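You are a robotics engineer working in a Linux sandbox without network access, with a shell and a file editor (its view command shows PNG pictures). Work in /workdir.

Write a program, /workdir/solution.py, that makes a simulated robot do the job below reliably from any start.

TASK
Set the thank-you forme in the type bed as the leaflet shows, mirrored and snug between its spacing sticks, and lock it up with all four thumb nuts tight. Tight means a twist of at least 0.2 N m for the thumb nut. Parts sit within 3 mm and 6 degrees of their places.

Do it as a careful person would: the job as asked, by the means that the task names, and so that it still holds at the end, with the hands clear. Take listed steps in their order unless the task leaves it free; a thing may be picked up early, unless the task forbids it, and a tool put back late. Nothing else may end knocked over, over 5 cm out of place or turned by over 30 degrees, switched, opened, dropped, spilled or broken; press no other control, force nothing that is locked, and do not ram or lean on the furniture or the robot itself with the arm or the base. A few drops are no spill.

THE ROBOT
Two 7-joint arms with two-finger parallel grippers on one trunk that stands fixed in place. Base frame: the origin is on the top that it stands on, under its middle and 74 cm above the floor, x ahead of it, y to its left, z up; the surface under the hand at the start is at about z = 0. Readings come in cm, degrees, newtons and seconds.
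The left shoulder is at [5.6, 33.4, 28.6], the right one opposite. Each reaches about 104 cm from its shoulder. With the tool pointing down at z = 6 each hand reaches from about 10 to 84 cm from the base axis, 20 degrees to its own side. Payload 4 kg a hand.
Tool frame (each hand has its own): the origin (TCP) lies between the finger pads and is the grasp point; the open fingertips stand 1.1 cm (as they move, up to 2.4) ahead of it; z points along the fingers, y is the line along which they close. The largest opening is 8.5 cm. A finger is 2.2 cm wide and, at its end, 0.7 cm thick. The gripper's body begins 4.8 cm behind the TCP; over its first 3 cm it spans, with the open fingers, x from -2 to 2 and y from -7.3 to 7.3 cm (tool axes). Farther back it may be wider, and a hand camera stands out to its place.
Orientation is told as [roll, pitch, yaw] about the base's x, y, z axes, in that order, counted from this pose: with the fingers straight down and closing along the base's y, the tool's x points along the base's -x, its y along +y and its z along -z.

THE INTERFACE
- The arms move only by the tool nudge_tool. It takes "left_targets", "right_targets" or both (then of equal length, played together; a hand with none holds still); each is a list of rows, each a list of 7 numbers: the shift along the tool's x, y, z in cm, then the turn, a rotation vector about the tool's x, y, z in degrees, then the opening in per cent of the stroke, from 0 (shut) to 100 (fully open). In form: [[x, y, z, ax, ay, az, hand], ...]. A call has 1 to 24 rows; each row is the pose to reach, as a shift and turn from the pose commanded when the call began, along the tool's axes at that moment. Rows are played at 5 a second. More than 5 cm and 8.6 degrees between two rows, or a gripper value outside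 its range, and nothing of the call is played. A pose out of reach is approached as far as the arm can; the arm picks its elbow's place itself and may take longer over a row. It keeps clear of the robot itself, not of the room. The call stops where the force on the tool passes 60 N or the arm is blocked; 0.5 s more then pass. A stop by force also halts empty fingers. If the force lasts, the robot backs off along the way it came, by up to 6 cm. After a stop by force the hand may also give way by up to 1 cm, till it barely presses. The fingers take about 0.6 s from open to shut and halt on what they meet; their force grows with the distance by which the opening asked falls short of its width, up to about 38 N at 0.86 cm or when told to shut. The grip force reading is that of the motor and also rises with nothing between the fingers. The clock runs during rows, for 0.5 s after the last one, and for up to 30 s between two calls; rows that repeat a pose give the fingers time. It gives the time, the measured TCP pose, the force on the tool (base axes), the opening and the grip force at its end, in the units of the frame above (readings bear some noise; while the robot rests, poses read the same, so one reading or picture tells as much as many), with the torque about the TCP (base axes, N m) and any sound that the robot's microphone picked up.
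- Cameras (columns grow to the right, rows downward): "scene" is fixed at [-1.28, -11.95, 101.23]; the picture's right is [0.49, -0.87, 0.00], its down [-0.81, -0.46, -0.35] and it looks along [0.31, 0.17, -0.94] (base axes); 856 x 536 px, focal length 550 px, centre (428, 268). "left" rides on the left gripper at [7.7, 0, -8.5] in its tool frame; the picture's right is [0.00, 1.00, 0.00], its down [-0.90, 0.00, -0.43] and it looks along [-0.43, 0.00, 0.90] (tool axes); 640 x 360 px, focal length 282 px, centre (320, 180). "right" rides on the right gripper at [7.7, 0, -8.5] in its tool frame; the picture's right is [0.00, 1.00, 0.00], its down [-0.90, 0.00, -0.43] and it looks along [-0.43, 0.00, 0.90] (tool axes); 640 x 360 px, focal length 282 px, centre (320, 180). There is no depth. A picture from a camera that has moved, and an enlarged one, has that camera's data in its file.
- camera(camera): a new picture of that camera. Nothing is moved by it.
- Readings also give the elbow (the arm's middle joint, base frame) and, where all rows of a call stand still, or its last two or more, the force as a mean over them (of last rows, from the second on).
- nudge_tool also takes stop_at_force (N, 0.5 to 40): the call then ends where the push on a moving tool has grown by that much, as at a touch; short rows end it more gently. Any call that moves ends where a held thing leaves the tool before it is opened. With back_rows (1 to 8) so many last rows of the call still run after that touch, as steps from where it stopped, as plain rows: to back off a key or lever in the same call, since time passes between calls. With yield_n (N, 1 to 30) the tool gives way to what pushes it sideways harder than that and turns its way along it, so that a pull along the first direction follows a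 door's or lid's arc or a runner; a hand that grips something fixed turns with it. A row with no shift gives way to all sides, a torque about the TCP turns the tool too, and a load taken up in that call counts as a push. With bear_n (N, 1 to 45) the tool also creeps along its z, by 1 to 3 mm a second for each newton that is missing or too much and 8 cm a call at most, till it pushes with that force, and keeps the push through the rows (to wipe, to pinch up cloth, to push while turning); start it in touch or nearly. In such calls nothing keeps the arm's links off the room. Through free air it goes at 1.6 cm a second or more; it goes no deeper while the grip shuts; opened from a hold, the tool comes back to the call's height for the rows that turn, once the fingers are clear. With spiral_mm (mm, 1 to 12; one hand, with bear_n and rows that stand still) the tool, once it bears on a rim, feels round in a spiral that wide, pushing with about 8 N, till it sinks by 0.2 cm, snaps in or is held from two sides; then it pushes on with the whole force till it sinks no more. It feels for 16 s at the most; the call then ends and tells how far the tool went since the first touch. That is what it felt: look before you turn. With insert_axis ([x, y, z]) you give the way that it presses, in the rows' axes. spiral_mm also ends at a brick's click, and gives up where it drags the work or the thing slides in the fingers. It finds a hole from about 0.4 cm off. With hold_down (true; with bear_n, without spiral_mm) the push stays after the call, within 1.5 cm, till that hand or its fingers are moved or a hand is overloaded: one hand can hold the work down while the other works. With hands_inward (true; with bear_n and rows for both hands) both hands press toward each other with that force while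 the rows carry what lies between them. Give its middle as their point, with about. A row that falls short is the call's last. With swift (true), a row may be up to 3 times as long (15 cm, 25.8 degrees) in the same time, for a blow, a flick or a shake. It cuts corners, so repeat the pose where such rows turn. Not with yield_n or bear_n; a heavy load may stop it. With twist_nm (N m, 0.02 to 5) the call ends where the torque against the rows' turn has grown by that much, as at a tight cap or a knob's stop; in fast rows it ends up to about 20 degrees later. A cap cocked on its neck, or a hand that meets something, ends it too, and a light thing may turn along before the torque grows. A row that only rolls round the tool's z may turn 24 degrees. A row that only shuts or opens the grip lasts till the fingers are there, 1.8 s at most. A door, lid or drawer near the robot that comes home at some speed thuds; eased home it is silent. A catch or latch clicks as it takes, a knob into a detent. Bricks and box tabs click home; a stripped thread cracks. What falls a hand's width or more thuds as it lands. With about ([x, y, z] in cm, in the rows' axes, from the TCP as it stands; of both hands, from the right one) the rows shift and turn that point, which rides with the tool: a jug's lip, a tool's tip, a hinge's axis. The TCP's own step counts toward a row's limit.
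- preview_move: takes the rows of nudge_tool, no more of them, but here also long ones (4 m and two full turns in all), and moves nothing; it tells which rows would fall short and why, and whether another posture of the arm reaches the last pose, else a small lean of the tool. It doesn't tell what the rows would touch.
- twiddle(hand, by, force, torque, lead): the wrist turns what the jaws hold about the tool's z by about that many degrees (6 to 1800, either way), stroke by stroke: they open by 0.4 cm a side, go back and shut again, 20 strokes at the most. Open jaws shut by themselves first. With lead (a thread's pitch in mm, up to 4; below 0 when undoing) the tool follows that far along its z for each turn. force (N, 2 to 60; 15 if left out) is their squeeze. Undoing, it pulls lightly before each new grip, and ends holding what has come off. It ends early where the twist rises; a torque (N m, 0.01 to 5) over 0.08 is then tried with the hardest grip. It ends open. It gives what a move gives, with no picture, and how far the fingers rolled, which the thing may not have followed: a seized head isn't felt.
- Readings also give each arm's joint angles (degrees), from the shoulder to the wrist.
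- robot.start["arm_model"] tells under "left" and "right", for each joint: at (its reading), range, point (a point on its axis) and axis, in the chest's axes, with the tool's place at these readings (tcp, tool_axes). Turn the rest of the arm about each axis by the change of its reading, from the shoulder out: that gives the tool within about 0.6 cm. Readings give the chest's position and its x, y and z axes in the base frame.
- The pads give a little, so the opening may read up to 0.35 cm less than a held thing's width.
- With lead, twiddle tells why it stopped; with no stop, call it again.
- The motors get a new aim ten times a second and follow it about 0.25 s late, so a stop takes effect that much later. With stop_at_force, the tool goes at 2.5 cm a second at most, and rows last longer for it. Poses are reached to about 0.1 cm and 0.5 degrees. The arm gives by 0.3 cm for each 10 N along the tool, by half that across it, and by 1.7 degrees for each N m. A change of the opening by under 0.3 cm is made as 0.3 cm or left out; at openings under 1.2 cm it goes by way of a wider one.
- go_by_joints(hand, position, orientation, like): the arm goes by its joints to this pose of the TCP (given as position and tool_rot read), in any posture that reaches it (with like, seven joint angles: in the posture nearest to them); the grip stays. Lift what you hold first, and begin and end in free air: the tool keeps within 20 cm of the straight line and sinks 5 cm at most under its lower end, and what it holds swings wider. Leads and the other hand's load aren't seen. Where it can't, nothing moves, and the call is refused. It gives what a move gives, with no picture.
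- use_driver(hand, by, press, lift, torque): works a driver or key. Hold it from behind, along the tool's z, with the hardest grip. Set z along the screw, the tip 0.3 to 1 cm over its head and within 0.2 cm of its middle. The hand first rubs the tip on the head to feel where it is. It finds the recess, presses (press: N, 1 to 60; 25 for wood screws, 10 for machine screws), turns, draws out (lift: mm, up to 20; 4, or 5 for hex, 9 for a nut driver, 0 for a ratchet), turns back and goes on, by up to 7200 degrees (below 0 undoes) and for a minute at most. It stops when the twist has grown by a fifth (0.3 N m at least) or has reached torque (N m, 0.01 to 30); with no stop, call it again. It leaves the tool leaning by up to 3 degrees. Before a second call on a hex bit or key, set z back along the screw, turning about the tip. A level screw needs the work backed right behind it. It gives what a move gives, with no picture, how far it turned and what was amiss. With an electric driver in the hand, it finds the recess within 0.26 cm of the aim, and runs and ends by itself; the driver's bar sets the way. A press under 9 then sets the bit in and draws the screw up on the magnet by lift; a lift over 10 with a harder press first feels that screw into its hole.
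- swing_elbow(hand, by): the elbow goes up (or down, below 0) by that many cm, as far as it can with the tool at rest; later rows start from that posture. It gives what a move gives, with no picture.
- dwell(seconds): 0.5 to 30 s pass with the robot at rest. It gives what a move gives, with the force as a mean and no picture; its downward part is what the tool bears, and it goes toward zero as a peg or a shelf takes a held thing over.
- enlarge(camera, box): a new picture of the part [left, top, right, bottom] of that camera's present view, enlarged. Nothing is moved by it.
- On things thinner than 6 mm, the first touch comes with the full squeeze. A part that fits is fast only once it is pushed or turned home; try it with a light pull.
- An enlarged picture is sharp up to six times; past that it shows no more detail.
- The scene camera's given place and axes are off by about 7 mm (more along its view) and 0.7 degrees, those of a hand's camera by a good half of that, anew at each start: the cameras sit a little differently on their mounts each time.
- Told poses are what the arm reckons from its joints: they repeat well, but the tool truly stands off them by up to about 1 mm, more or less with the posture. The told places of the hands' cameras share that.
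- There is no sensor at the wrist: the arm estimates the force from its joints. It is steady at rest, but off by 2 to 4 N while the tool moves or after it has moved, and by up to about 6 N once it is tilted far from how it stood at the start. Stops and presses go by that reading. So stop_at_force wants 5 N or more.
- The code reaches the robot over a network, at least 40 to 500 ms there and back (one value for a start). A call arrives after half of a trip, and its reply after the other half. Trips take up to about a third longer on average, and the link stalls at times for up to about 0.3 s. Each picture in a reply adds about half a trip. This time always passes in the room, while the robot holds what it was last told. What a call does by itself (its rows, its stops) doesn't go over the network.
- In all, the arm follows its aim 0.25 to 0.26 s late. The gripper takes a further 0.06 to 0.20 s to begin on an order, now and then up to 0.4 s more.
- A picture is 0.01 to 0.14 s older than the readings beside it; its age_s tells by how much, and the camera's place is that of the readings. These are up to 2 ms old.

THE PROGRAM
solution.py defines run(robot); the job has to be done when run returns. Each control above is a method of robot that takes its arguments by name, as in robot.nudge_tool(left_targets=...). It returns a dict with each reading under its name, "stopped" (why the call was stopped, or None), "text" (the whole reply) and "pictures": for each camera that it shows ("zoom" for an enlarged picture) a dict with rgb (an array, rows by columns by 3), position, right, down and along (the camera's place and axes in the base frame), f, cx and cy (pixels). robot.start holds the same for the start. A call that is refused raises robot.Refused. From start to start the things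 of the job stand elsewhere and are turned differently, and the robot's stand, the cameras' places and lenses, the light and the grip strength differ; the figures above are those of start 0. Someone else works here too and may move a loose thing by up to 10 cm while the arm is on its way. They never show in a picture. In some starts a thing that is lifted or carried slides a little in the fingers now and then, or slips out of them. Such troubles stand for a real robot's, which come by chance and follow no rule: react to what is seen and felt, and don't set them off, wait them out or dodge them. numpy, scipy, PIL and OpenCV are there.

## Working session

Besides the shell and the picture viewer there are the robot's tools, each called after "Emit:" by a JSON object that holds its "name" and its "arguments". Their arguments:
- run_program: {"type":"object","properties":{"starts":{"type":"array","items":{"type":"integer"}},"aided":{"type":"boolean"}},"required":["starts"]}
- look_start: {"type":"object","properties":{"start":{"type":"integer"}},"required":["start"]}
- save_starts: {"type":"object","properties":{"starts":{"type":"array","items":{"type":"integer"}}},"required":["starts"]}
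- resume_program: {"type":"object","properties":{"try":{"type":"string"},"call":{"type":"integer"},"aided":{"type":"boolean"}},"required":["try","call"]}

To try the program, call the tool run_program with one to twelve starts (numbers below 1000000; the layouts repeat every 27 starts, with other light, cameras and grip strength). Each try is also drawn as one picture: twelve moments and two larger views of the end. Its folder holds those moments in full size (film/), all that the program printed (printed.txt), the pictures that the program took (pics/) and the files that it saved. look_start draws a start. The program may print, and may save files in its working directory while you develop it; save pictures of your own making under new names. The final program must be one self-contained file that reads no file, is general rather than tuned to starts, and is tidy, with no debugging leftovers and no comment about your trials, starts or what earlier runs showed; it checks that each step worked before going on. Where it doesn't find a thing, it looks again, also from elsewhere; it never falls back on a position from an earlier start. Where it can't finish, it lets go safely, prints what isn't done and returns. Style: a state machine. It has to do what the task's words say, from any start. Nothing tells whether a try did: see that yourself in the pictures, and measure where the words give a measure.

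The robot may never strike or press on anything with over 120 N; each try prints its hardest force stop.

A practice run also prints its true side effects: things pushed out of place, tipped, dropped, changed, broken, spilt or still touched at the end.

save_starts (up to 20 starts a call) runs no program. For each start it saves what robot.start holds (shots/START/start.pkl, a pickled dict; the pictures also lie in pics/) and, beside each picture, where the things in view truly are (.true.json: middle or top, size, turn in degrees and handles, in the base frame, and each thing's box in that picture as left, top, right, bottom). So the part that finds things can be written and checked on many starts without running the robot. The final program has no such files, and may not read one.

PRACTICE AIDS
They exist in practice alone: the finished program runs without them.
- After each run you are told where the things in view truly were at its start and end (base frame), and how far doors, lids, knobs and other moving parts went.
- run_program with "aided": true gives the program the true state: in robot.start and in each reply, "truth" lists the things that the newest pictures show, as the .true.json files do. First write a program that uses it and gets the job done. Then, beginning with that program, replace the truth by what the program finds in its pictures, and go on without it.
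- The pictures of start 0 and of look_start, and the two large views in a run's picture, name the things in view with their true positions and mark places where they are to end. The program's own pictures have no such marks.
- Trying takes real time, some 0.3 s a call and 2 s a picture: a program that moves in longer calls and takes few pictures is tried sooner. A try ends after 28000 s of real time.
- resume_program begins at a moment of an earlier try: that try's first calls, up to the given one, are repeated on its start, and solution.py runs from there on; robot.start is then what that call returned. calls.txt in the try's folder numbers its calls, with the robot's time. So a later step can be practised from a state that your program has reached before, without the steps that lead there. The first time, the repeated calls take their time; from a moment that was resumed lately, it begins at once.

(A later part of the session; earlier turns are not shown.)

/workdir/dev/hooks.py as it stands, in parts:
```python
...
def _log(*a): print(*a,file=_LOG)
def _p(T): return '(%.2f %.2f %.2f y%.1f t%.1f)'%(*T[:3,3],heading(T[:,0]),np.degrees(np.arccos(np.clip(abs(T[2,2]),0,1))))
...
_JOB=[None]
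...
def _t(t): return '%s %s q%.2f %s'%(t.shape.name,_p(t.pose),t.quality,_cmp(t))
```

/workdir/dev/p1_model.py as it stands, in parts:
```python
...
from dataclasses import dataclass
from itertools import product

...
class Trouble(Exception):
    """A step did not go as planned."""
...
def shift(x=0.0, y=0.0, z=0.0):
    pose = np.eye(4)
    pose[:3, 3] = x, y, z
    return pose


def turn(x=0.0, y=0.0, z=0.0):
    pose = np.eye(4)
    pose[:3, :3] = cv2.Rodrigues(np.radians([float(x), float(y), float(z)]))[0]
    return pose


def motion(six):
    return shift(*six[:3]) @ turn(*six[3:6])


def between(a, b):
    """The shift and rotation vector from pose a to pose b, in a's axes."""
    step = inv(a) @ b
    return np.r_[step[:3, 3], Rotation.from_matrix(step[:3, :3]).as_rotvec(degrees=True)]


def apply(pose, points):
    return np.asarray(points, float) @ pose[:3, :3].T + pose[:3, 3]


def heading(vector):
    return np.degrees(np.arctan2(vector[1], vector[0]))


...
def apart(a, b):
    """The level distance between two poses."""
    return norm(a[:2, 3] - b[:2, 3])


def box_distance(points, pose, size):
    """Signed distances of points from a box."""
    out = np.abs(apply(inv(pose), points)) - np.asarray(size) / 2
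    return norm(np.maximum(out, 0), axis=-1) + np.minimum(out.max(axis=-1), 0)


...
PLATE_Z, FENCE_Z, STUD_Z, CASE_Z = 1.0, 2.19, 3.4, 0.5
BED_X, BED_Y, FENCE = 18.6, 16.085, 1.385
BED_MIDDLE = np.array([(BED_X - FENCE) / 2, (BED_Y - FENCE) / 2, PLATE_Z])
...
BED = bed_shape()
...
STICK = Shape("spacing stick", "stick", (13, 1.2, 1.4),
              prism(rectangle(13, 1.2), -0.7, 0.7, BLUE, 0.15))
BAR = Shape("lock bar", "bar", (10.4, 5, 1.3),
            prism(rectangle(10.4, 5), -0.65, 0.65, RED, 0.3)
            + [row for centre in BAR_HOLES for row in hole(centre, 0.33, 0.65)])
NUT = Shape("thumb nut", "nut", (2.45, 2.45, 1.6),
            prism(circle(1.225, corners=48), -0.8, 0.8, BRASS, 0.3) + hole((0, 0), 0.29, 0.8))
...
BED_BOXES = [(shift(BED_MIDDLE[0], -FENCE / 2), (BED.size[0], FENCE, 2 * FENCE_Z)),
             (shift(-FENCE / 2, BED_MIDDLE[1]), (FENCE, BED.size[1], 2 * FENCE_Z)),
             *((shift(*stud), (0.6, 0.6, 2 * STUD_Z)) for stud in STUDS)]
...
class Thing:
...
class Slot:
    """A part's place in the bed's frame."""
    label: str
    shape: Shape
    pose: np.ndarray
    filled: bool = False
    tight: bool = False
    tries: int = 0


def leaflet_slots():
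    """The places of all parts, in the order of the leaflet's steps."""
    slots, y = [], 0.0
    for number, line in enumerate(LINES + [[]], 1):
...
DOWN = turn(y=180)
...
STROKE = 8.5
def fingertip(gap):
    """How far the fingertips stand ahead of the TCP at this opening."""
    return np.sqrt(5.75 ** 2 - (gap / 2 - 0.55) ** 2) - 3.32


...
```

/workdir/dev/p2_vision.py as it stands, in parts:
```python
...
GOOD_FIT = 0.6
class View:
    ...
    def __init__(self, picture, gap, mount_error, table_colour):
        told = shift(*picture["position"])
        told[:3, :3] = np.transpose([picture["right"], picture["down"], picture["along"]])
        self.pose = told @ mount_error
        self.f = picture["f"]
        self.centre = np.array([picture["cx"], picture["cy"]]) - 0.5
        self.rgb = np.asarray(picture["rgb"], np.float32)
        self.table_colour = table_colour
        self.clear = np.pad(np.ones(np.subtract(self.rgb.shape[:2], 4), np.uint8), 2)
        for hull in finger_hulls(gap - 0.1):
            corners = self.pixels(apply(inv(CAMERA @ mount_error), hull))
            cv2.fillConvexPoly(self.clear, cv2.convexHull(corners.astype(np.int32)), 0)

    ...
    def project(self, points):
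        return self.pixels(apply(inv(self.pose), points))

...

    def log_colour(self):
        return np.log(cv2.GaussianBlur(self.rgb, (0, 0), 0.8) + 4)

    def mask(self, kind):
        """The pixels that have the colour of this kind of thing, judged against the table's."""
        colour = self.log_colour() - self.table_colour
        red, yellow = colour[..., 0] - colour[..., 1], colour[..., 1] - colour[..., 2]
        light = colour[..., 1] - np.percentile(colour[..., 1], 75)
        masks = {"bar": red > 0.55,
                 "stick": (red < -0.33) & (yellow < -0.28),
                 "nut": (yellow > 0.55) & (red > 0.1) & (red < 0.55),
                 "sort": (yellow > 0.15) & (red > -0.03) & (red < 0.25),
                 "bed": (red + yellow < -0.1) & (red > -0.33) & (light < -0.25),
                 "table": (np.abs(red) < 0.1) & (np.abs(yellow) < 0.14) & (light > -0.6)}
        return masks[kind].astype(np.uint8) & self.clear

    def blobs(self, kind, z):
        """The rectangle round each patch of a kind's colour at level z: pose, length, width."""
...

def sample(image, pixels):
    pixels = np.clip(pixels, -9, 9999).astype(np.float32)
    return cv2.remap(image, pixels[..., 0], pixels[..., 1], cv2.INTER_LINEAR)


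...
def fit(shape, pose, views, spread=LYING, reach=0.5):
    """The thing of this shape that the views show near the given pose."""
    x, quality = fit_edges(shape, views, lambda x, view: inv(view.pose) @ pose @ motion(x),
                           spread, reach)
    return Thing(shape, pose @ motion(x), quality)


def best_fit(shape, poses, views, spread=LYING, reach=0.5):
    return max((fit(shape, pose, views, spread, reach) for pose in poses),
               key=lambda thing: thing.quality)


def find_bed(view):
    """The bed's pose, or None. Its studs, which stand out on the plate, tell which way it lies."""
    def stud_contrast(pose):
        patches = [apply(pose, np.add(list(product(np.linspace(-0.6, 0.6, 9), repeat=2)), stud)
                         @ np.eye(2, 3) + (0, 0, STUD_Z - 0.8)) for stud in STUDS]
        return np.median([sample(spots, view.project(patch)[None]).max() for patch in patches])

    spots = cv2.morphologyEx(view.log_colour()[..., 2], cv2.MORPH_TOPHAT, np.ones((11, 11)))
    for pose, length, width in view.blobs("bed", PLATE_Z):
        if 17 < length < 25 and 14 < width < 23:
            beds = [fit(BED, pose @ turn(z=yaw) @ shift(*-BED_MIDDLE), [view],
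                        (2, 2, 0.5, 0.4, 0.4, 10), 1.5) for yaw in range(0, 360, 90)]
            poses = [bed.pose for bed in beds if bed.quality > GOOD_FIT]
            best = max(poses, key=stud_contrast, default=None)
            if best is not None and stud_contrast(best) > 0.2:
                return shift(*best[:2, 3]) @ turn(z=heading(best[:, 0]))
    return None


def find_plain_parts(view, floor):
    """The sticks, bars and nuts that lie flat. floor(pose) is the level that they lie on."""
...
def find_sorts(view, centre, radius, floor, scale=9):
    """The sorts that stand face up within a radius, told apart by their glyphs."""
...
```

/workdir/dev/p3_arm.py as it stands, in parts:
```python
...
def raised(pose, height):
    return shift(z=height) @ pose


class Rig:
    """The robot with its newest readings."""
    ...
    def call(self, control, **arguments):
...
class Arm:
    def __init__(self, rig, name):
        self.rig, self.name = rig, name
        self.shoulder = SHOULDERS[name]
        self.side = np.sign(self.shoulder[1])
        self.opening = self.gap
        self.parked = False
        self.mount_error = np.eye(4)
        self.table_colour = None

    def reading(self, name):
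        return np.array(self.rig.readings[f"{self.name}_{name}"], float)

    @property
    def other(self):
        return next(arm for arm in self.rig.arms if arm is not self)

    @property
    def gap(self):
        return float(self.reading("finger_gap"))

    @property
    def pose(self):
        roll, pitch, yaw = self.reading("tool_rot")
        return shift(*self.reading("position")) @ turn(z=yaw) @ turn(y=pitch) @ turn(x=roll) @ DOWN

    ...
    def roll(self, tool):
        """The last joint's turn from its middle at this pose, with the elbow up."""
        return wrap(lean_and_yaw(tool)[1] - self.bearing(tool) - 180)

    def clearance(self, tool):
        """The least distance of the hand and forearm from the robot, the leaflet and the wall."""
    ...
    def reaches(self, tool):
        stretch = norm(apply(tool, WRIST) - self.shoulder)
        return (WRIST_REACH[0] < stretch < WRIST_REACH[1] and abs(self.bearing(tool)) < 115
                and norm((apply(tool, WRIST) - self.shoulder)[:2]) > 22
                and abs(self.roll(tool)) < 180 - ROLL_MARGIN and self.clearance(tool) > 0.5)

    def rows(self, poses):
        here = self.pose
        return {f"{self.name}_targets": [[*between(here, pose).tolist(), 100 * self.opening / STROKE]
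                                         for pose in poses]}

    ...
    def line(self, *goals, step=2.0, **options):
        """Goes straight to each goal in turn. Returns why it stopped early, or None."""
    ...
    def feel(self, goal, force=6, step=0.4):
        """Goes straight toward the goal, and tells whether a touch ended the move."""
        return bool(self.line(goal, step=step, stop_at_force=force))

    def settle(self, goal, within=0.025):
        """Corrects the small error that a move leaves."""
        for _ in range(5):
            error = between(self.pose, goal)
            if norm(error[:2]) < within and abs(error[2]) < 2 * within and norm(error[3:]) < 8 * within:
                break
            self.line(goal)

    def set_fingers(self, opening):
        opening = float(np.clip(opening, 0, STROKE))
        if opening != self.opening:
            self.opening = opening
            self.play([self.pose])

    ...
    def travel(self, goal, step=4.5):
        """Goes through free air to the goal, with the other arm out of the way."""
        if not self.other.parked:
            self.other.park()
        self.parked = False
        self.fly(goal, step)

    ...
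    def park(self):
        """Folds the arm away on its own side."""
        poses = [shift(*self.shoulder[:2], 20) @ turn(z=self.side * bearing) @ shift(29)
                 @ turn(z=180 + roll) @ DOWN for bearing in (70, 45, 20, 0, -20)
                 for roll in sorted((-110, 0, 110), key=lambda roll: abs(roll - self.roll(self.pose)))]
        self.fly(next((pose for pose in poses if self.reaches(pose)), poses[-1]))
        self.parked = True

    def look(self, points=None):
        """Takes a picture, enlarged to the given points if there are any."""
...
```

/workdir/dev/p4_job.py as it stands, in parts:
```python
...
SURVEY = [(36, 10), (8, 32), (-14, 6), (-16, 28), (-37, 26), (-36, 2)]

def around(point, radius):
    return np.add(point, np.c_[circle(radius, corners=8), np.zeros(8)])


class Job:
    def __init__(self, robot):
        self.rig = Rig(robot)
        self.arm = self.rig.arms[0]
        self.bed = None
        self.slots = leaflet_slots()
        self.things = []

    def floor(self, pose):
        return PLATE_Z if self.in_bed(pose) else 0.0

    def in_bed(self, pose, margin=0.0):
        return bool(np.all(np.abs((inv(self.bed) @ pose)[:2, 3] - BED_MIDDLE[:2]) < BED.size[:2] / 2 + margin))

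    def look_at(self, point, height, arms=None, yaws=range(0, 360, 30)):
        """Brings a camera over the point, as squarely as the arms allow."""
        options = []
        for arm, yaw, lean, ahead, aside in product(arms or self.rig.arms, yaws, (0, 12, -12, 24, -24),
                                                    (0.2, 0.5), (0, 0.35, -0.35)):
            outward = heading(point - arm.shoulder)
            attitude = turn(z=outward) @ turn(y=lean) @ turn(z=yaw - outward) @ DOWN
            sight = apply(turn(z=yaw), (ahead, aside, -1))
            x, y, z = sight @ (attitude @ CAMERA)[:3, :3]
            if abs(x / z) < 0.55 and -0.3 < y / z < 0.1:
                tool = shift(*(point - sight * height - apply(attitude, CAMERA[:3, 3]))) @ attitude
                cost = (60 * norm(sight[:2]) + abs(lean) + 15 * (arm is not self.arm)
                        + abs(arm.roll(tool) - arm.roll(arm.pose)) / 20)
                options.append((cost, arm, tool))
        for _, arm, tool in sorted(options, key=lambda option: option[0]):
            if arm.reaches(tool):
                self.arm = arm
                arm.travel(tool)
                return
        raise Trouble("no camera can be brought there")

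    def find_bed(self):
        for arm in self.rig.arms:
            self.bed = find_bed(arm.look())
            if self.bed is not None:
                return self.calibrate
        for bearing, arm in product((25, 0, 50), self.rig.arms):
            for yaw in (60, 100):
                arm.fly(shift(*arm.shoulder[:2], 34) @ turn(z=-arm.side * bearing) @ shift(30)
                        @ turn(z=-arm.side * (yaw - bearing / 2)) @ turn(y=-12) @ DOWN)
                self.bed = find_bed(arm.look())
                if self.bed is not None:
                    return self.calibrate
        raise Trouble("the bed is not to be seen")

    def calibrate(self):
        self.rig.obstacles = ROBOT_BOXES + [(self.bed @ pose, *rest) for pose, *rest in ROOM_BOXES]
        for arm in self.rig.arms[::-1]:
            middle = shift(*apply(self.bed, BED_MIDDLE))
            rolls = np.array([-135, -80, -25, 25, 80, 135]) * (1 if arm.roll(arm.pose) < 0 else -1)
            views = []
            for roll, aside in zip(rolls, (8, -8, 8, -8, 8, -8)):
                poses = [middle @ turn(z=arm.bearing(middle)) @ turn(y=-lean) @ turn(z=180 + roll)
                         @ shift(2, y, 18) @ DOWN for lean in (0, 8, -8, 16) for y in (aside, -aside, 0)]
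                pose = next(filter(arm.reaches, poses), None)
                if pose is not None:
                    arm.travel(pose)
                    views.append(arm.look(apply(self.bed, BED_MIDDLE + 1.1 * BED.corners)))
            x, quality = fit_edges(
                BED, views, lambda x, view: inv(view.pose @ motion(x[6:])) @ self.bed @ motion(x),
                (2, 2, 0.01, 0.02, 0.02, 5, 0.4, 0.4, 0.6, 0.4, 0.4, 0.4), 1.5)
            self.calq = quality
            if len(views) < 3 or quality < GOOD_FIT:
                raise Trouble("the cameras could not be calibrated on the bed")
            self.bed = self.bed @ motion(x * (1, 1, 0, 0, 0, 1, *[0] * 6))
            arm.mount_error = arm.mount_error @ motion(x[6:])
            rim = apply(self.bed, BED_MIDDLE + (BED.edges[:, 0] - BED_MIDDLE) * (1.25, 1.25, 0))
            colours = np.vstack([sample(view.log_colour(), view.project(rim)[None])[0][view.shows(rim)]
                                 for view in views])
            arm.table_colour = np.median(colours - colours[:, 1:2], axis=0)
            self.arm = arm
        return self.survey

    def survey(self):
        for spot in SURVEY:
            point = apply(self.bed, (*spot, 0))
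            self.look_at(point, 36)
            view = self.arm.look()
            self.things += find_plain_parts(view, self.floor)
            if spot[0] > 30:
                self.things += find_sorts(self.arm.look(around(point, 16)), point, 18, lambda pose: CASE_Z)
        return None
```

```bash
cd /workdir/dev; python3 - <<'E'
s=open('p3_arm.py').read()
s=s.replace("self.opening = self.gap\n","self.opening = STROKE\n")
s=s.replace('''    def rows(self, poses):''','''    @property
    def holding(self):
        return self.opening == 0 and self.gap > 0.7

    def rows(self, poses):''')
open('p3_arm.py','w').write(s)

s=open('p2_vision.py').read()
s=s.replace('''                 "table": (''','''                 "case": (red > 0.14) & (red < 0.55) & (yellow < 0.3),
                 "table": (''')
s=s.replace('''def sample(image, pixels):''','''def clues(view, kind, centre, radius, scale=5):
    """The places within a radius where a kind's colour gathers, the plainest first."""
    ticks = np.arange(-radius, radius, 1 / scale)
    grid = np.stack([*np.meshgrid(ticks, ticks), np.zeros((len(ticks),) * 2)], -1) + (*centre[:2], 1.8)
    density = cv2.GaussianBlur(sample(view.mask(kind).astype(np.float32), view.project(grid)), (0, 0), 1.2 * scale)
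    places = []
    while density.max() > 0.07 and len(places) < 20:
        places.append(grid[np.unravel_index(density.argmax(), density.shape)])
        density[norm(grid - places[-1], axis=-1) < 4] = 0
    return places


def sample(image, pixels):''')
s=s.replace('''        self.table_colour = table_colour
''','''        self.log_colour = np.log(cv2.GaussianBlur(self.rgb, (0, 0), 0.8) + 4)
        self.table_colour = table_colour
''').replace('''    def log_colour(self):
        return np.log(cv2.GaussianBlur(self.rgb, (0, 0), 0.8) + 4)

''','').replace("log_colour()","log_colour")
open('p2_vision.py','w').write(s)
s=open('p3_arm.py').read().replace("log_colour()","log_colour"); open('p3_arm.py','w').write(s)

s=open('p4_job.py').read().replace("log_colour()","log_colour").replace("            self.calq = quality\n","")
head=s[:s.index("class Job:")]; mid=s[s.index("    def look_at("):s.index("    def survey(")]
head+='''def twins(shape, pose):
    """The poses in which a part looks the same as in this one."""
    step = {"stick": 180, "nut": 30}.get(shape.kind, 360)
    return [pose @ turn(z=yaw) for yaw in range(0, 360, step)]


def deviation(shape, pose, goal):
    """How far a part is from a goal, as a shift and a turn in the goal's axes."""
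    if shape is NUT:
        pose = pose @ turn(z=-heading((inv(goal) @ pose)[:, 0]))
    if shape.name in (STICK.name, "H", "O") and pose[:3, 0] @ goal[:3, 0] < 0:
        pose = pose @ turn(z=180)
    return between(goal, pose)


def foot(shape, pose):
    return apply(pose, shape.corners)[:, 2].min()


@dataclass
class Grip:
    """A way to hold a part: its pose in the tool's frame, and its width between the pads."""
    cost: float
    held: np.ndarray
    width: float

    def tool(self, pose):
        return pose @ inv(self.held)


def grips(thing, tip_height, square):
    """Ways to grip a thing from above, with the fingertips so high over its foot.

    A square grip is upright, in the middle and across the thing's own y."""
    shape, pose = thing.shape, thing.pose
    if shape is NUT:
        jaws = [(0, heading(pose[:, 0]) + yaw, shape.size[0]) for yaw in range(0, 180, 30)]
    else:
        jaws = [(12 * (axis != 1), heading(pose[:, axis]), shape.size[axis]) for axis in ([1] if square else range(3))
                if abs(pose[2, axis]) < 0.7 and shape.size[axis] < STROKE - 1]
    leans = [0] if square else range(-30, 36, 5)
    offsets = (0, 2.5, -2.5) if shape.size[0] > STROKE and not square else [0]
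    found = []
    for (cost, yaw, width), side, lean, offset in product(jaws, (-90, 90), leans, offsets):
        height = foot(shape, pose) + max(tip_height, 0.2 + 1.1 * abs(np.sin(np.radians(lean))))
        tool = (shift(*pose[:2, 3], height) @ turn(z=yaw + side) @ shift(offset) @ turn(y=lean)
                @ DOWN @ shift(z=-fingertip(width)))
        found.append(Grip(cost + abs(lean) + 6 * abs(offset), inv(tool) @ pose, width))
    return found


def finger_room(tool, opening, boxes):
    """The least distance of the fingers' lower parts from the boxes."""
    y, z = opening / 2, fingertip(opening)
    points = apply(tool, [(x, side * (y + out), z - up) for x in np.linspace(-1.1, 1.1, 5) for side in (-1, 1)
                          for out, up in ((0, 0), (0.75, 0), (0.75, 1.6), (1.6, 2.7))])
    return min(box_distance(points, *box).min() for box in boxes)


@dataclass
class Transfer:
    """A planned move of the present thing, and the state that ends it."""
    arm: Arm
    grip: Grip
    opening: float
    goal: np.ndarray
    finish: object


'''
body='''class Job:
    """The state machine. Each state is a method that returns the next one."""

    def __init__(self, robot):
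        self.rig = Rig(robot)
        self.arm = self.rig.arms[0]
        self.slots = leaflet_slots()
        self.bed = self.case = None
        self.things, self.survey_views = [], []
        self.slot = self.thing = self.transfer = self.lost_at = None
        self.troubles = 0

    def run(self):
        state = self.find_bed
        while state:
            try:
                state = state()
            except Trouble as trouble:
                print(f"{state.__name__}: {trouble}")
                self.troubles += 1
                if state == self.finish:
                    break
                state = self.recover if self.troubles < MOST_TROUBLES else self.finish
        left = [slot.label for slot in self.slots if not slot.done]
        print(f"Not done: {', '.join(left)}." if left else "The forme is set and locked up.")

    # ---- what is known of the table

    def floor(self, pose):
        """The level of the surface under a pose."""
        if self.in_bed(pose):
            return PLATE_Z
        return CASE_Z if self.case and box_distance((*pose[:2, 3], 0), *self.case) < 0 else 0.0

    def in_bed(self, pose):
        return bool(np.all(np.abs((inv(self.bed) @ pose)[:2, 3] - BED_MIDDLE[:2]) < BED.size[:2] / 2))

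    def boxes(self, pose):
        """What stands round a pose, the present thing apart."""
        boxes = [(self.bed @ place, size) for place, size in BED_BOXES]
        boxes += [(self.bed @ slot.pose, slot.shape.size) for slot in self.slots if slot.filled]
        boxes += [(thing.pose, thing.shape.size) for thing in self.things if thing is not self.thing]
        boxes = [box for box in boxes if apart(box[0], pose) < 16]
        if self.case and self.floor(pose) != CASE_Z:
            boxes.append(self.case)
        return boxes + [(self.bed @ shift(*BED_MIDDLE[:2]), BED.size)]

    def remember(self, seen):
        for thing in seen:
            if not any(slot.filled and slot.shape is thing.shape and apart(self.bed @ slot.pose, thing.pose) < 1
                       for slot in self.slots):
                self.things = [old for old in self.things if apart(old.pose, thing.pose) > 1.1] + [thing]

    def free_spots(self, thing):
        """Poses on bare table between a thing and the bed, the nearest first."""
        shape = thing.shape
        bare = [(view, view.mask("table")) for view in self.survey_views]
        grid = np.array(list(product(np.linspace(-1, 1, 9), repeat=3))) * (shape.size / 2 + 2.5)
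        places = sorted(product(np.arange(12, 60, 3.0), np.arange(-45, 50, 3.0)), key=lambda place: norm(
            place - thing.pose[:2, 3]) + 0.5 * norm(place - apply(self.bed, BED_MIDDLE)[:2]))
        for place, yaw in product(places, (0, 45, -45, 90)):
            pose = turn(z=yaw) @ thing.pose
            pose[:3, 3] = *place, thing.pose[2, 3] - foot(shape, thing.pose)
            area = apply(pose, grid) * (1, 1, 0)
            boxes = self.boxes(pose) + [box[:2] for box in self.rig.obstacles]
            if (all(box_distance(area + (0, 0, 0.7), *box).min() > 0.6 for box in boxes)
                    and np.any([sample(mask, view.project(area)[None])[0] for view, mask in bare], axis=0).all()):
                yield pose

    # ---- looking

'''+mid[:mid.index("    def find_bed")]+'''    def look_at_bed(self):
        """Takes a picture from where the hand is, and renews the bed's pose from it."""
        view = self.arm.look(apply(self.bed, BED_MIDDLE + BED.corners))
        bed = fit(BED, self.bed @ shift(*BED_MIDDLE) @ shift(*-BED_MIDDLE), [view], (0.1, 0.1, 0.05, 0.02, 0.02, 0.2), 0.3)
        if bed.quality < 0.35:
            raise Trouble("the bed is not where it was")
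        self.bed = shift(*bed.pose[:3, 3]) @ turn(z=heading(bed.pose[:, 0]))
        return view

    def scan(self, point, height, radius, sorts):
        """Looks down on the table round a point and notes what lies there."""
        self.look_at(point, height)
        view = self.arm.look(around(point, radius))
        self.survey_views = self.survey_views[-11:] + [view]
        for pose, length, width in view.blobs("case", CASE_Z):
            if abs(length - CASE_SIZE[0]) < 2.5 and abs(width - CASE_SIZE[1]) < 2.5:
                self.case = pose @ shift(z=-CASE_Z), CASE_SIZE
        seen = find_plain_parts(view, self.floor)
        for place in clues(view, "sort", point, radius + 3) if sorts else ():
            seen += find_sorts(view, place, 2.2, self.floor)
        self.remember(thing for thing in seen if min(box_distance(thing.pose[:3, 3], *box[:2])
                                                     for box in self.rig.obstacles) > -2)

    def see_again(self, view, thing):
        """The thing as the view shows it near its known pose, or None."""
        shape = thing.shape
        if shape.kind == "sort":
            seen = [sort for sort in find_sorts(view, thing.pose[:3, 3], 1.2, self.floor) if sort.shape is shape]
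            seen = seen[0] if seen else None
        else:
            ways = [thing.pose, thing.pose @ turn(z=180)] if shape is BAR else [thing.pose]
            seen = best_fit(shape, ways, [view])
        if seen is None or seen.quality < GOOD_FIT:
            return None
        if shape.name != "H" or self.in_bed(seen.pose):
            seen.pose = thing.pose @ motion(deviation(shape, seen.pose, thing.pose))
        return seen

    def measure_hold(self):
        """Sees how the thing sits in the fingers. Tells whether it has stayed as it was gripped."""
        arm, grip, shape = self.arm, self.transfer.grip, self.thing.shape
        if not arm.holding:
            raise Trouble(f"the {shape.name} has left the fingers")
        tool = arm.pose
        view = arm.look(apply(tool @ grip.held, 1.2 * shape.corners))
        pads = shift(z=fingertip(grip.width) - 0.5)
        x, quality = fit_edges(shape, [view],
                               lambda x, view: inv(view.pose) @ tool @ pads @ motion(x) @ inv(pads) @ grip.held,
                               (0.3, 0.03, 0.3, 0.3, 5, 0.3), 0.5)
        self.hold = x, quality
        slid = quality < 0.4 or abs(x[2]) > 0.12 or abs(x[4]) > 2.5
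        if not slid:
            x, quality = fit_edges(shape, [view],
                                   lambda x, view: inv(view.pose) @ tool @ pads @ motion(x) @ inv(pads) @ grip.held,
                                   (0.3, 0.03, 0.005, 0.1, 0.1, 0.2), 0.25)
        if quality > 0.4:
            grip.held = pads @ motion(x) @ inv(pads) @ grip.held
        return not slid

    # ---- planning

    def plan(self, thing, options, goals, finish, slack=0.35):
        """The cheapest Transfer that takes the thing to one of the goals, or None."""
        def workable(arm, tool):
            return arm.reaches(tool) and arm.reaches(raised(tool, LOOK_HEIGHT))

        picks, boxes = [], self.boxes(thing.pose)
        for grip in options:
            tool = grip.tool(thing.pose)
            arms = [arm for arm in self.rig.arms if workable(arm, tool)]
            spare = next((spare for spare in (1.4, 0.9, 0.5)
                          if arms and finger_room(tool, grip.width + spare, boxes) > 0.08), None)
            if spare:
                picks += [(grip.cost - 15 * spare + 6 * (arm is not self.arm) + abs(arm.roll(tool)) ** 3 / 4e5
                           + 6 * max(0, 3 - arm.clearance(tool)), arm, grip, grip.width + spare) for arm in arms]
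        for goal in goals if picks else ():
            boxes = self.boxes(goal)
            moves = [(cost + abs(arm.roll(grip.tool(twin))) ** 3 / 4e5, Transfer(arm, grip, opening, twin, finish))
                     for cost, arm, grip, opening in picks for twin in twins(thing.shape, goal)]
            for _, move in sorted(moves, key=lambda pair: pair[0]):
                tool = move.grip.tool(move.goal)
                if workable(move.arm, tool) and finger_room(tool, move.grip.width + 2 * slack, boxes) > 0.05:
                    return move
        return None

    def plan_fitting(self, thing):
        """The move that ends with the thing in its slot."""
        shape, goal = thing.shape, self.bed @ self.slot.pose
        if shape is BAR:
            return self.plan(thing, grips(thing, 0.7, True),
                             [raised(goal, drop) for drop in (0.9, 1.8)], self.lay_bar)
        if shape is NUT:
            return self.plan(thing, grips(thing, 0.45, True), [goal], self.start_nut)
        options = grips(thing, STICK.size[2] + 0.14, True)
        for grip in options:
            grip.held = grip.held @ shift(-0.2)
        return self.plan(thing, options, [goal], self.slide_sort)

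    def plan_approach(self, thing):
        """The move that brings the thing to where it can be fitted from."""
        shape = thing.shape
        options = grips(thing, 0.75 if shape.kind == "sort" else 0.3, False)
        if shape.kind in ("sort", "stick"):
            offsets = [(0.08, 1.5)] if shape is STICK else [(0.3, 1.5), (0.3, 2.5), (1.6, 1.5), (1.6, 3.9)]
            goals = [self.bed @ self.slot.pose @ shift(*offset) for offset in offsets]

            def onward(moved):
                return self.plan(moved, options, goals, self.put_down)
        else:
            onward = self.plan_fitting
        spots = (spot for spot in self.free_spots(thing) if onward(Thing(shape, spot)))
        return onward(thing) or self.plan(thing, options, islice(spots, 40), self.put_down)

    def before_slot(self, thing):
        """Whether a sort or stick stands on the plate, ready to be slid into its slot."""
        x, y, z, *turned = deviation(thing.shape, thing.pose, self.bed @ self.slot.pose)
        return -0.4 < x < 2.5 and -0.4 < y < 4.6 and abs(z) < 0.3 and norm(turned) < 12

    # ---- states

'''+mid[mid.index("    def find_bed"):]+'''    def survey(self):
        for spot in SURVEY:
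            self.scan(apply(self.bed, (*spot, 0)), 34, 17 if spot[0] > BED_X else 30, spot[0] > BED_X)
        return self.next_step

    def next_step(self):
        self.thing = self.lost_at = None
        self.slot = next((slot for slot in self.slots if not slot.done), None)
        if self.slot is None:
            return self.finish
        return self.tighten if self.slot.filled else self.choose

    def choose(self):
        """Settles on the part for the present slot and on its next move."""
        self.slot.tries += 1
        if self.slot.tries > MOST_TRIES:
            return self.finish
        candidates = [thing for thing in self.things if thing.shape is self.slot.shape]
        for self.thing in sorted(candidates, key=lambda thing: apart(thing.pose, self.bed @ self.slot.pose)):
            if self.thing.shape.kind in ("sort", "stick") and self.before_slot(self.thing):
                if self.thing.shape is STICK:
                    return self.push_stick
                self.transfer = self.plan_fitting(self.thing)
            else:
                self.transfer = self.plan_approach(self.thing)
            if self.transfer:
                return self.pick
        return self.search

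    def search(self):
        """Looks for the missing part: where it was lost, then over the whole table."""
        shape = self.slot.shape
        self.things = [thing for thing in self.things if thing.shape is not shape]
        aside = apply(turn(z=140 * self.slot.tries), (5, 0, 0))
        spots = [apply(self.bed, (*spot, 0)) + aside for spot in SURVEY + [BED_MIDDLE[:2]]]
        if self.lost_at is not None:
            spots = sorted(spots + [self.lost_at], key=lambda spot: norm(spot - self.lost_at))
        for spot in spots:
            self.scan(spot, 30, 18, shape.kind == "sort")
            if any(thing.shape is shape for thing in self.things):
                break
        return self.choose

    def lose(self, place):
        self.things = [thing for thing in self.things if thing is not self.thing]
        self.lost_at = np.array([*place[:2, 3], 0])
        return self.search

    def pick(self):
        thing, grip = self.thing, self.transfer.grip
        arm = self.arm = self.transfer.arm
        arm.opening = self.transfer.opening
        arm.travel(raised(grip.tool(thing.pose), LOOK_HEIGHT))
        if self.in_bed(thing.pose):
            self.look_at_bed()
        seen = self.see_again(arm.look(apply(thing.pose, thing.shape.corners * (1 + 1.6 / thing.shape.size))), thing)
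        if seen is None:
            return self.lose(thing.pose)
        change = between(thing.pose, seen.pose)
        thing.pose = seen.pose
        if norm(change[:3]) > 0.5 or norm(change[3:]) > 5:
            return self.choose
        tool = grip.tool(thing.pose)
        if arm.line(raised(tool, 2.6)) or arm.feel(tool, 8):
            raise Trouble("the fingers met something on their way down")
        arm.settle(tool, 0.05)
        arm.set_fingers(0)
        if abs(arm.gap - grip.width) > 0.35:
            arm.set_fingers(self.transfer.opening)
            raise Trouble(f"the fingers did not close squarely on the {thing.shape.name}")
        grip.held = shift(*between(arm.pose, tool)[:3] * (1, 0, 1)) @ grip.held
        return self.slide_sort if self.transfer.finish == self.slide_sort else self.carry

    def carry(self):
        """Takes the thing over its goal, just clear of all that stands on the way."""
        arm, shape, goal = self.arm, self.thing.shape, self.transfer.goal
        stopped = arm.line(raised(arm.pose, CARRY_HEIGHT - foot(shape, self.thing.pose)), step=1.2)
        if stopped:
            raise Trouble(stopped)
        arm.travel(raised(self.transfer.grip.tool(goal), CARRY_HEIGHT - foot(shape, goal)), step=2.5)
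        self.measure_hold()
        return self.transfer.finish

    def let_go(self, slack=0.35):
        arm = self.arm
        self.thing.pose = self.transfer.goal
        arm.set_fingers(self.transfer.grip.width + 2 * slack)
        arm.line(raised(arm.pose, 2), raised(arm.pose, LOOK_HEIGHT))

    def put_down(self):
        tool = self.transfer.grip.tool(self.transfer.goal)
        self.arm.feel(raised(tool, -0.06))
        self.let_go()
        return self.choose

    def slide_sort(self):
        """Sets the sort against its neighbour and the stick above its line, with a light push."""
        arm, grip = self.arm, self.transfer.grip
        goal = self.transfer.goal = self.bed @ self.slot.pose
        ahead = between(goal, self.thing.pose)[1]
        way = [self.thing.pose @ shift(z=0.12), goal @ shift(0.25, ahead, 0.12), goal @ shift(0.25, 0.1, 0.08),
               goal @ shift(-SNUG, 0.05, 0.06), goal @ shift(-SNUG, -SNUG, 0.05), goal @ shift(-SNUG / 2, -SNUG / 2)]
        arm.line(*map(grip.tool, way), step=0.4, stop_at_force=10)
        self.let_go()
        return self.check

    def push_stick(self):
        """Pushes the stick up to the line above it and along to the side fence, with shut fingers."""
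        def pusher(x, y, z, yaw):
            return self.bed @ self.slot.pose @ shift(x, y, z + fingertip(0) - 0.25) @ turn(z=yaw) @ DOWN

        end, side = STICK.size[0] / 2 + 1.1, STICK.size[1] / 2 + 0.72
        ways = [(arm, yaw) for arm in (self.arm, self.arm.other) for yaw in (0, 180)
                if all(arm.reaches(pusher(x, 2, z, yaw)) for x in (0, end) for z in (0, LOOK_HEIGHT))]
        if not ways:
            raise Trouble("no hand reaches the stick")
        arm, yaw = min(ways, key=lambda way: (way[0] is not self.arm, abs(
            way[0].roll(pusher(0, 0, 0, way[1])) - way[0].roll(way[0].pose))))
        self.arm = arm
        arm.opening = 4.0
        arm.travel(pusher(0, 1, LOOK_HEIGHT, yaw))
        seen = self.see_again(self.look_at_bed(), self.thing)
        if seen is None:
            return self.lose(self.thing.pose)
        x, y = np.maximum(deviation(STICK, seen.pose, self.bed @ self.slot.pose)[:2], 0) + 0.5
        arm.set_fingers(0)
        across, along = ((0, side + y), (0, side - SNUG)), ((end + x, 0.5), (end - SNUG, 0.5))
        for start, stop in (across, along):
            if arm.line(pusher(*start, 3, yaw)) or arm.feel(pusher(*start, 0, yaw)):
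                raise Trouble("the fingers met something on their way down")
            arm.feel(pusher(*stop, 0, yaw), 8, step=0.3)
            arm.line(pusher(*start, 0, yaw), pusher(*start, 3, yaw), step=1.2)
        self.thing.pose = self.bed @ self.slot.pose
        arm.opening = 4.0
        arm.line(pusher(0, 0, LOOK_HEIGHT, yaw), step=3)
        return self.check

    def aim_over_studs(self):
        """Holds the part just over its studs. Returns the tool's pose with the part in its slot."""
        arm, shape = self.arm, self.thing.shape
        self.look_at_bed()
        goal = self.bed @ self.slot.pose
        if shape is NUT:
            goal = goal @ turn(z=heading((inv(goal) @ arm.pose @ self.transfer.grip.held)[:, 0]))
        seated = self.transfer.grip.tool(goal)
        arm.settle(raised(seated, STUD_Z + 0.25 - foot(shape, goal)))
        return seated

    def lay_bar(self):
        """Threads the bar onto its studs as far as the fingers have room, and lets it slide home."""
        drop = self.transfer.goal[2, 3] - self.slot.pose[2, 3]
        low = raised(self.aim_over_studs(), drop)
        self.arm.feel(low, 5, step=0.15)
        if self.arm.pose[2, 3] > low[2, 3] + 0.3:
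            raise Trouble("the bar did not go onto its studs")
        self.transfer.goal = self.bed @ self.slot.pose
        self.let_go(0.2)
        return self.check

    def start_nut(self):
        """Sets the nut on its stud, down to where the thread begins."""
        seated = self.aim_over_studs()
        self.arm.feel(raised(seated, 0.4), 5, step=0.15)
        if self.arm.pose[2, 3] > seated[2, 3] + 0.85:
            raise Trouble("the nut did not go onto its stud")
        self.things.remove(self.thing)
        self.slot.filled = True
        return self.tighten

    def tighten(self):
        arm = self.arm
        for _ in range(6):
            reply = self.rig.call("twiddle", hand=arm.name, by=1800, lead=1, torque=NUT_TORQUE)
            arm.opening = arm.gap
            if reply["stopped"]:
                break
        arm.line(raised(arm.pose, 2), raised(arm.pose, LOOK_HEIGHT))
        self.slot.tight = "torque asked" in (reply["stopped"] or "")
        return self.check

    def check(self):
        """Sees whether the part sits in its slot."""
        slot = self.slot
        self.look_at_bed()
        goal = self.bed @ slot.pose
        view = self.arm.look(apply(goal, slot.shape.corners * (1 + 1.6 / slot.shape.size)))
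        seen = fit(slot.shape, goal, [view], reach=0.3)
        error = deviation(slot.shape, seen.pose, goal)
        self.checked = seen, error
        if seen.quality > 0.45 and norm(error[:3]) < 0.15 and norm(error[3:]) < 3:
            slot.filled = True
            self.things = [thing for thing in self.things if thing is not self.thing]
            return self.next_step
        return self.lose(goal)

    def recover(self):
        """Frees the hand after a trouble and takes the step up again."""
        arm = self.arm
        if arm.holding:
            arm.feel(raised(arm.pose, -6))
            arm.set_fingers(arm.gap + 0.8)
        place = arm.pose
        arm.line(raised(place, max(0, 11 - place[2, 3])))
        arm.set_fingers(STROKE)
        if self.slot is None:
            return self.find_bed
        return self.lose(place)

    def finish(self):
        """Takes both hands away, open."""
        for arm in (self.arm, self.arm.other):
            if not arm.parked:
                arm.opening = STROKE
                arm.park()
        return None


def run(robot):
    Job(robot).run()
'''
head=head.replace("\n\n\ndef around","""
CASE_SIZE = (26, 23, 2.8)
LOOK_HEIGHT = 8       # of the hand over its grip when it looks at a part
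CARRY_HEIGHT = 4.6    # of a carried part's foot over the table
SNUG = 0.12           # how far past touching a push is aimed; the arm gives by that much
NUT_TORQUE = 0.4
MOST_TRIES, MOST_TROUBLES = 12, 8


def around""")
body=body.replace("""                self.arm = arm
                arm.travel(tool)""","""                self.arm, arm.opening = arm, STROKE
                arm.travel(tool)""")
open('p4_job.py','w').write(head+body)
s=open('p1_model.py').read().replace("import product","import islice, product").replace("""    tries: int = 0
""","""    tries: int = 0

    @property
    def done(self):
        return self.filled and (self.tight or self.shape is not NUT)
""")
open('p1_model.py','w').write(s)
E
cat > hooks_run.py <<'E'
_T0=_time.time(); _LAST=[None]
def print(*a): _log('PRINT',*a)
def _wrap(name):
    f=getattr(Job,name)
    def g(self,*a,**k):
        _log('STATE',name,self.slot.label if self.slot else '','#%d real %.0f'%(_N[0],_time.time()-_T0))
        r=f(self,*a,**k)
        if name=='calibrate':
            _log(' bed',_p(self.bed),*[(between(np.eye(4),a.mount_error).round(2).tolist(),a.table_colour.round(2)) for a in self.rig.arms])
        if name in('survey','search'):
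            _log(' case',self.case and _p(self.case[0]),'found',sorted(t.shape.name[-5:] for t in self.things))
            for t in self.things:
                if name=='survey' or t.shape is self.slot.shape: _log('  thing',_t(t))
        if name=='choose' and r==self.pick:
            t=self.transfer; _log(' plan',t.arm.name,t.finish.__name__,'cost %.0f w%.1f open %.1f'%(t.grip.cost,t.grip.width,t.opening),_p(t.grip.tool(self.thing.pose)),'->',_p(t.goal))
        return r
    g.__name__=name; setattr(Job,name,g)
for _n in 'find_bed calibrate survey choose search pick carry put_down slide_sort push_stick lay_bar start_nut tighten check recover finish inspect press_bar rescue set_aside roll_stick'.split():
    if hasattr(Job,_n): _wrap(_n)
_fe=fit_edges
def fit_edges(shape,views,lp,spread,reach):
    import sys
    x,q=_fe(shape,views,lp,spread,reach); f=sys._getframe(1); names=[]
    while f and len(names)<4: names.append(f.f_code.co_name); f=f.f_back
    who=[n for n in names if n in('measure_hold','calibrate','look_at_bed','check','inspect')]
    if who: _log('  fit',who[0],shape.name,np.round(x,2).tolist(),'q%.2f'%q)
    return x,q
_sa=Job.see_again
def _sa2(self,view,thing):
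    r=_sa(self,view,thing); _log(' seen',r and _t(r)); return r
Job.see_again=_sa2
_mh=Job.measure_hold
def _mh2(self):
    r=_mh(self); _log(' hold',r,_t(Thing(self.thing.shape,self.arm.pose@self.transfer.grip.held))); return r
Job.measure_hold=_mh2
def run(robot):
    job=_JOB[0]=Job(robot)
    try: job.run()
    except Exception: _log(_tb.format_exc())
    if job.bed is not None: _log('BED',job.bed[0,3],job.bed[1,3],heading(job.bed[:,0]))
    _log('END real %.0f'%(_time.time()-_T0))
    _pickle.dump(_VIEWS,open('views.pkl','wb'))
E
cat > mk.sh <<'E'
cd /workdir/dev; cat p1_model.py p2_vision.py p3_arm.py p4_job.py > core.py
if [ "$1" = final ]; then cp core.py ../solution.py; else cat core.py hooks.py hooks_run.py $@ > ../solution.py; fi
python3 -c "import ast;ast.parse(open('/workdir/solution.py').read())"
E
sh mk.sh
```

```text
(no output)
```

Emit:
{"name": "run_program", "arguments": {"starts": [0], "aided": true}}

```text
start 0: the program crashed; ended at 0 s after 0 calls; force stops 0; side effects: none; picture: runs/007_start0/film.png
truly, at the start (base frame, cm): spacing stick middle [21.5, -13.6, 0.7], turned -115.0 degrees; letter t type middle [33.3, 30.8, 1.7], turned -89.0 degrees; letter h type middle [40.1, 42.9, 1.7], turned 91.0 degrees; letter a type middle [26.4, 24.7, 1.7], turned -86.0 degrees; letter n type middle [26.2, 36.7, 1.7], turned -89.0 degrees; letter k type middle [40.4, 24.9, 1.7], turned 89.0 degrees; spacing stick middle [29.7, -19.1, 0.7], turned -78.0 degrees; heart ornament middle [33.1, 42.8, 1.7], turned -93.0 degrees; letter y type middle [40.2, 36.9, 1.7], turned -89.0 degrees; letter o type middle [26.3, 30.7, 1.7], turned -87.0 degrees; letter u type middle [33.4, 24.8, 1.7], turned 91.0 degrees; heart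 ornament middle [26.1, 42.7, 1.7], turned 95.0 degrees; spacing stick middle [39.3, -14.9, 0.7], turned -105.0 degrees; lock bar middle [50.0, -9.5, 0.7], turned 177.0 degrees; lock bar middle [50.8, -23.0, 0.7], turned 60.0 degrees; thumb nut middle [21.1, -22.9, 0.8], turned -74.0 degrees
truly, at the end (base frame, cm): spacing stick middle [21.5, -13.6, 0.7], turned -115.0 degrees; letter t type middle [33.3, 30.8, 1.7], turned -89.0 degrees; letter h type middle [40.1, 42.9, 1.7], turned 91.0 degrees; letter a type middle [26.4, 24.7, 1.7], turned -86.0 degrees; letter n type middle [26.2, 36.7, 1.7], turned -89.0 degrees; letter k type middle [40.4, 24.9, 1.7], turned 89.0 degrees; spacing stick middle [29.7, -19.1, 0.7], turned -78.0 degrees; heart ornament middle [33.1, 42.8, 1.7], turned -93.0 degrees; letter y type middle [40.2, 36.9, 1.7], turned -89.0 degrees; letter o type middle [26.3, 30.7, 1.7], turned -87.0 degrees; letter u type middle [33.4, 24.8, 1.7], turned 91.0 degrees; heart ornament middle [26.1, 42.7, 1.7], turned 95.0 degrees; spacing stick middle [39.3, -14.9, 0.7], turned -105.0 degrees; lock bar middle [50.0, -9.5, 0.7], turned 177.0 degrees; lock bar middle [50.8, -23.0, 0.7], turned 60.0 degrees; thumb nut middle [21.1, -22.9, 0.8], turned -74.0 degrees
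Traceback (most recent call last):
  File "solution.py", line 1380, in run
    try: job.run()
         ~~~~~~~^^
  File "solution.py", line 857, in run
    state = state()
  File "solution.py", line 1348, in g
    _log('STATE',name,self.slot.label if self.slot else '','#%d real %.0f'%(_N[0],_time.time()-_T0))
    ~~~~^^^^^^^^^^^^^^^^^^^^^^^^^^^^^^^^^^^^^^^^^^^^^^^^^^^^^^^^^^^^^^^^^^^^^^^^^^^^^^^^^^^^^^^^^^^^
  File "solution.py", line 1317, in _log
    def _log(*a): print(*a,file=_LOG)
                  ~~~~~^^^^^^^^^^^^^^
TypeError: print() got an unexpected keyword argument 'file'

During handling of the above exception, another exception occurred:

Traceback (most recent call last):
  File "solution.py", line 1381, in run
    except Exception: _log(_tb.format_exc())
                      ~~~~^^^^^^^^^^^^^^^^^^
  File "solution.py", line 1317, in _log
    def _log(*a): print(*a,file=_LOG)
                  ~~~~~^^^^^^^^^^^^^^
TypeError: print() got an unexpected keyword argument 'file'
```

```bash
cd /workdir; d=$(ls -d runs/* | tail -1); grep -v '^   #' $d/log.txt | cut -c1-170 | head -70
```

```text
(no output)
```

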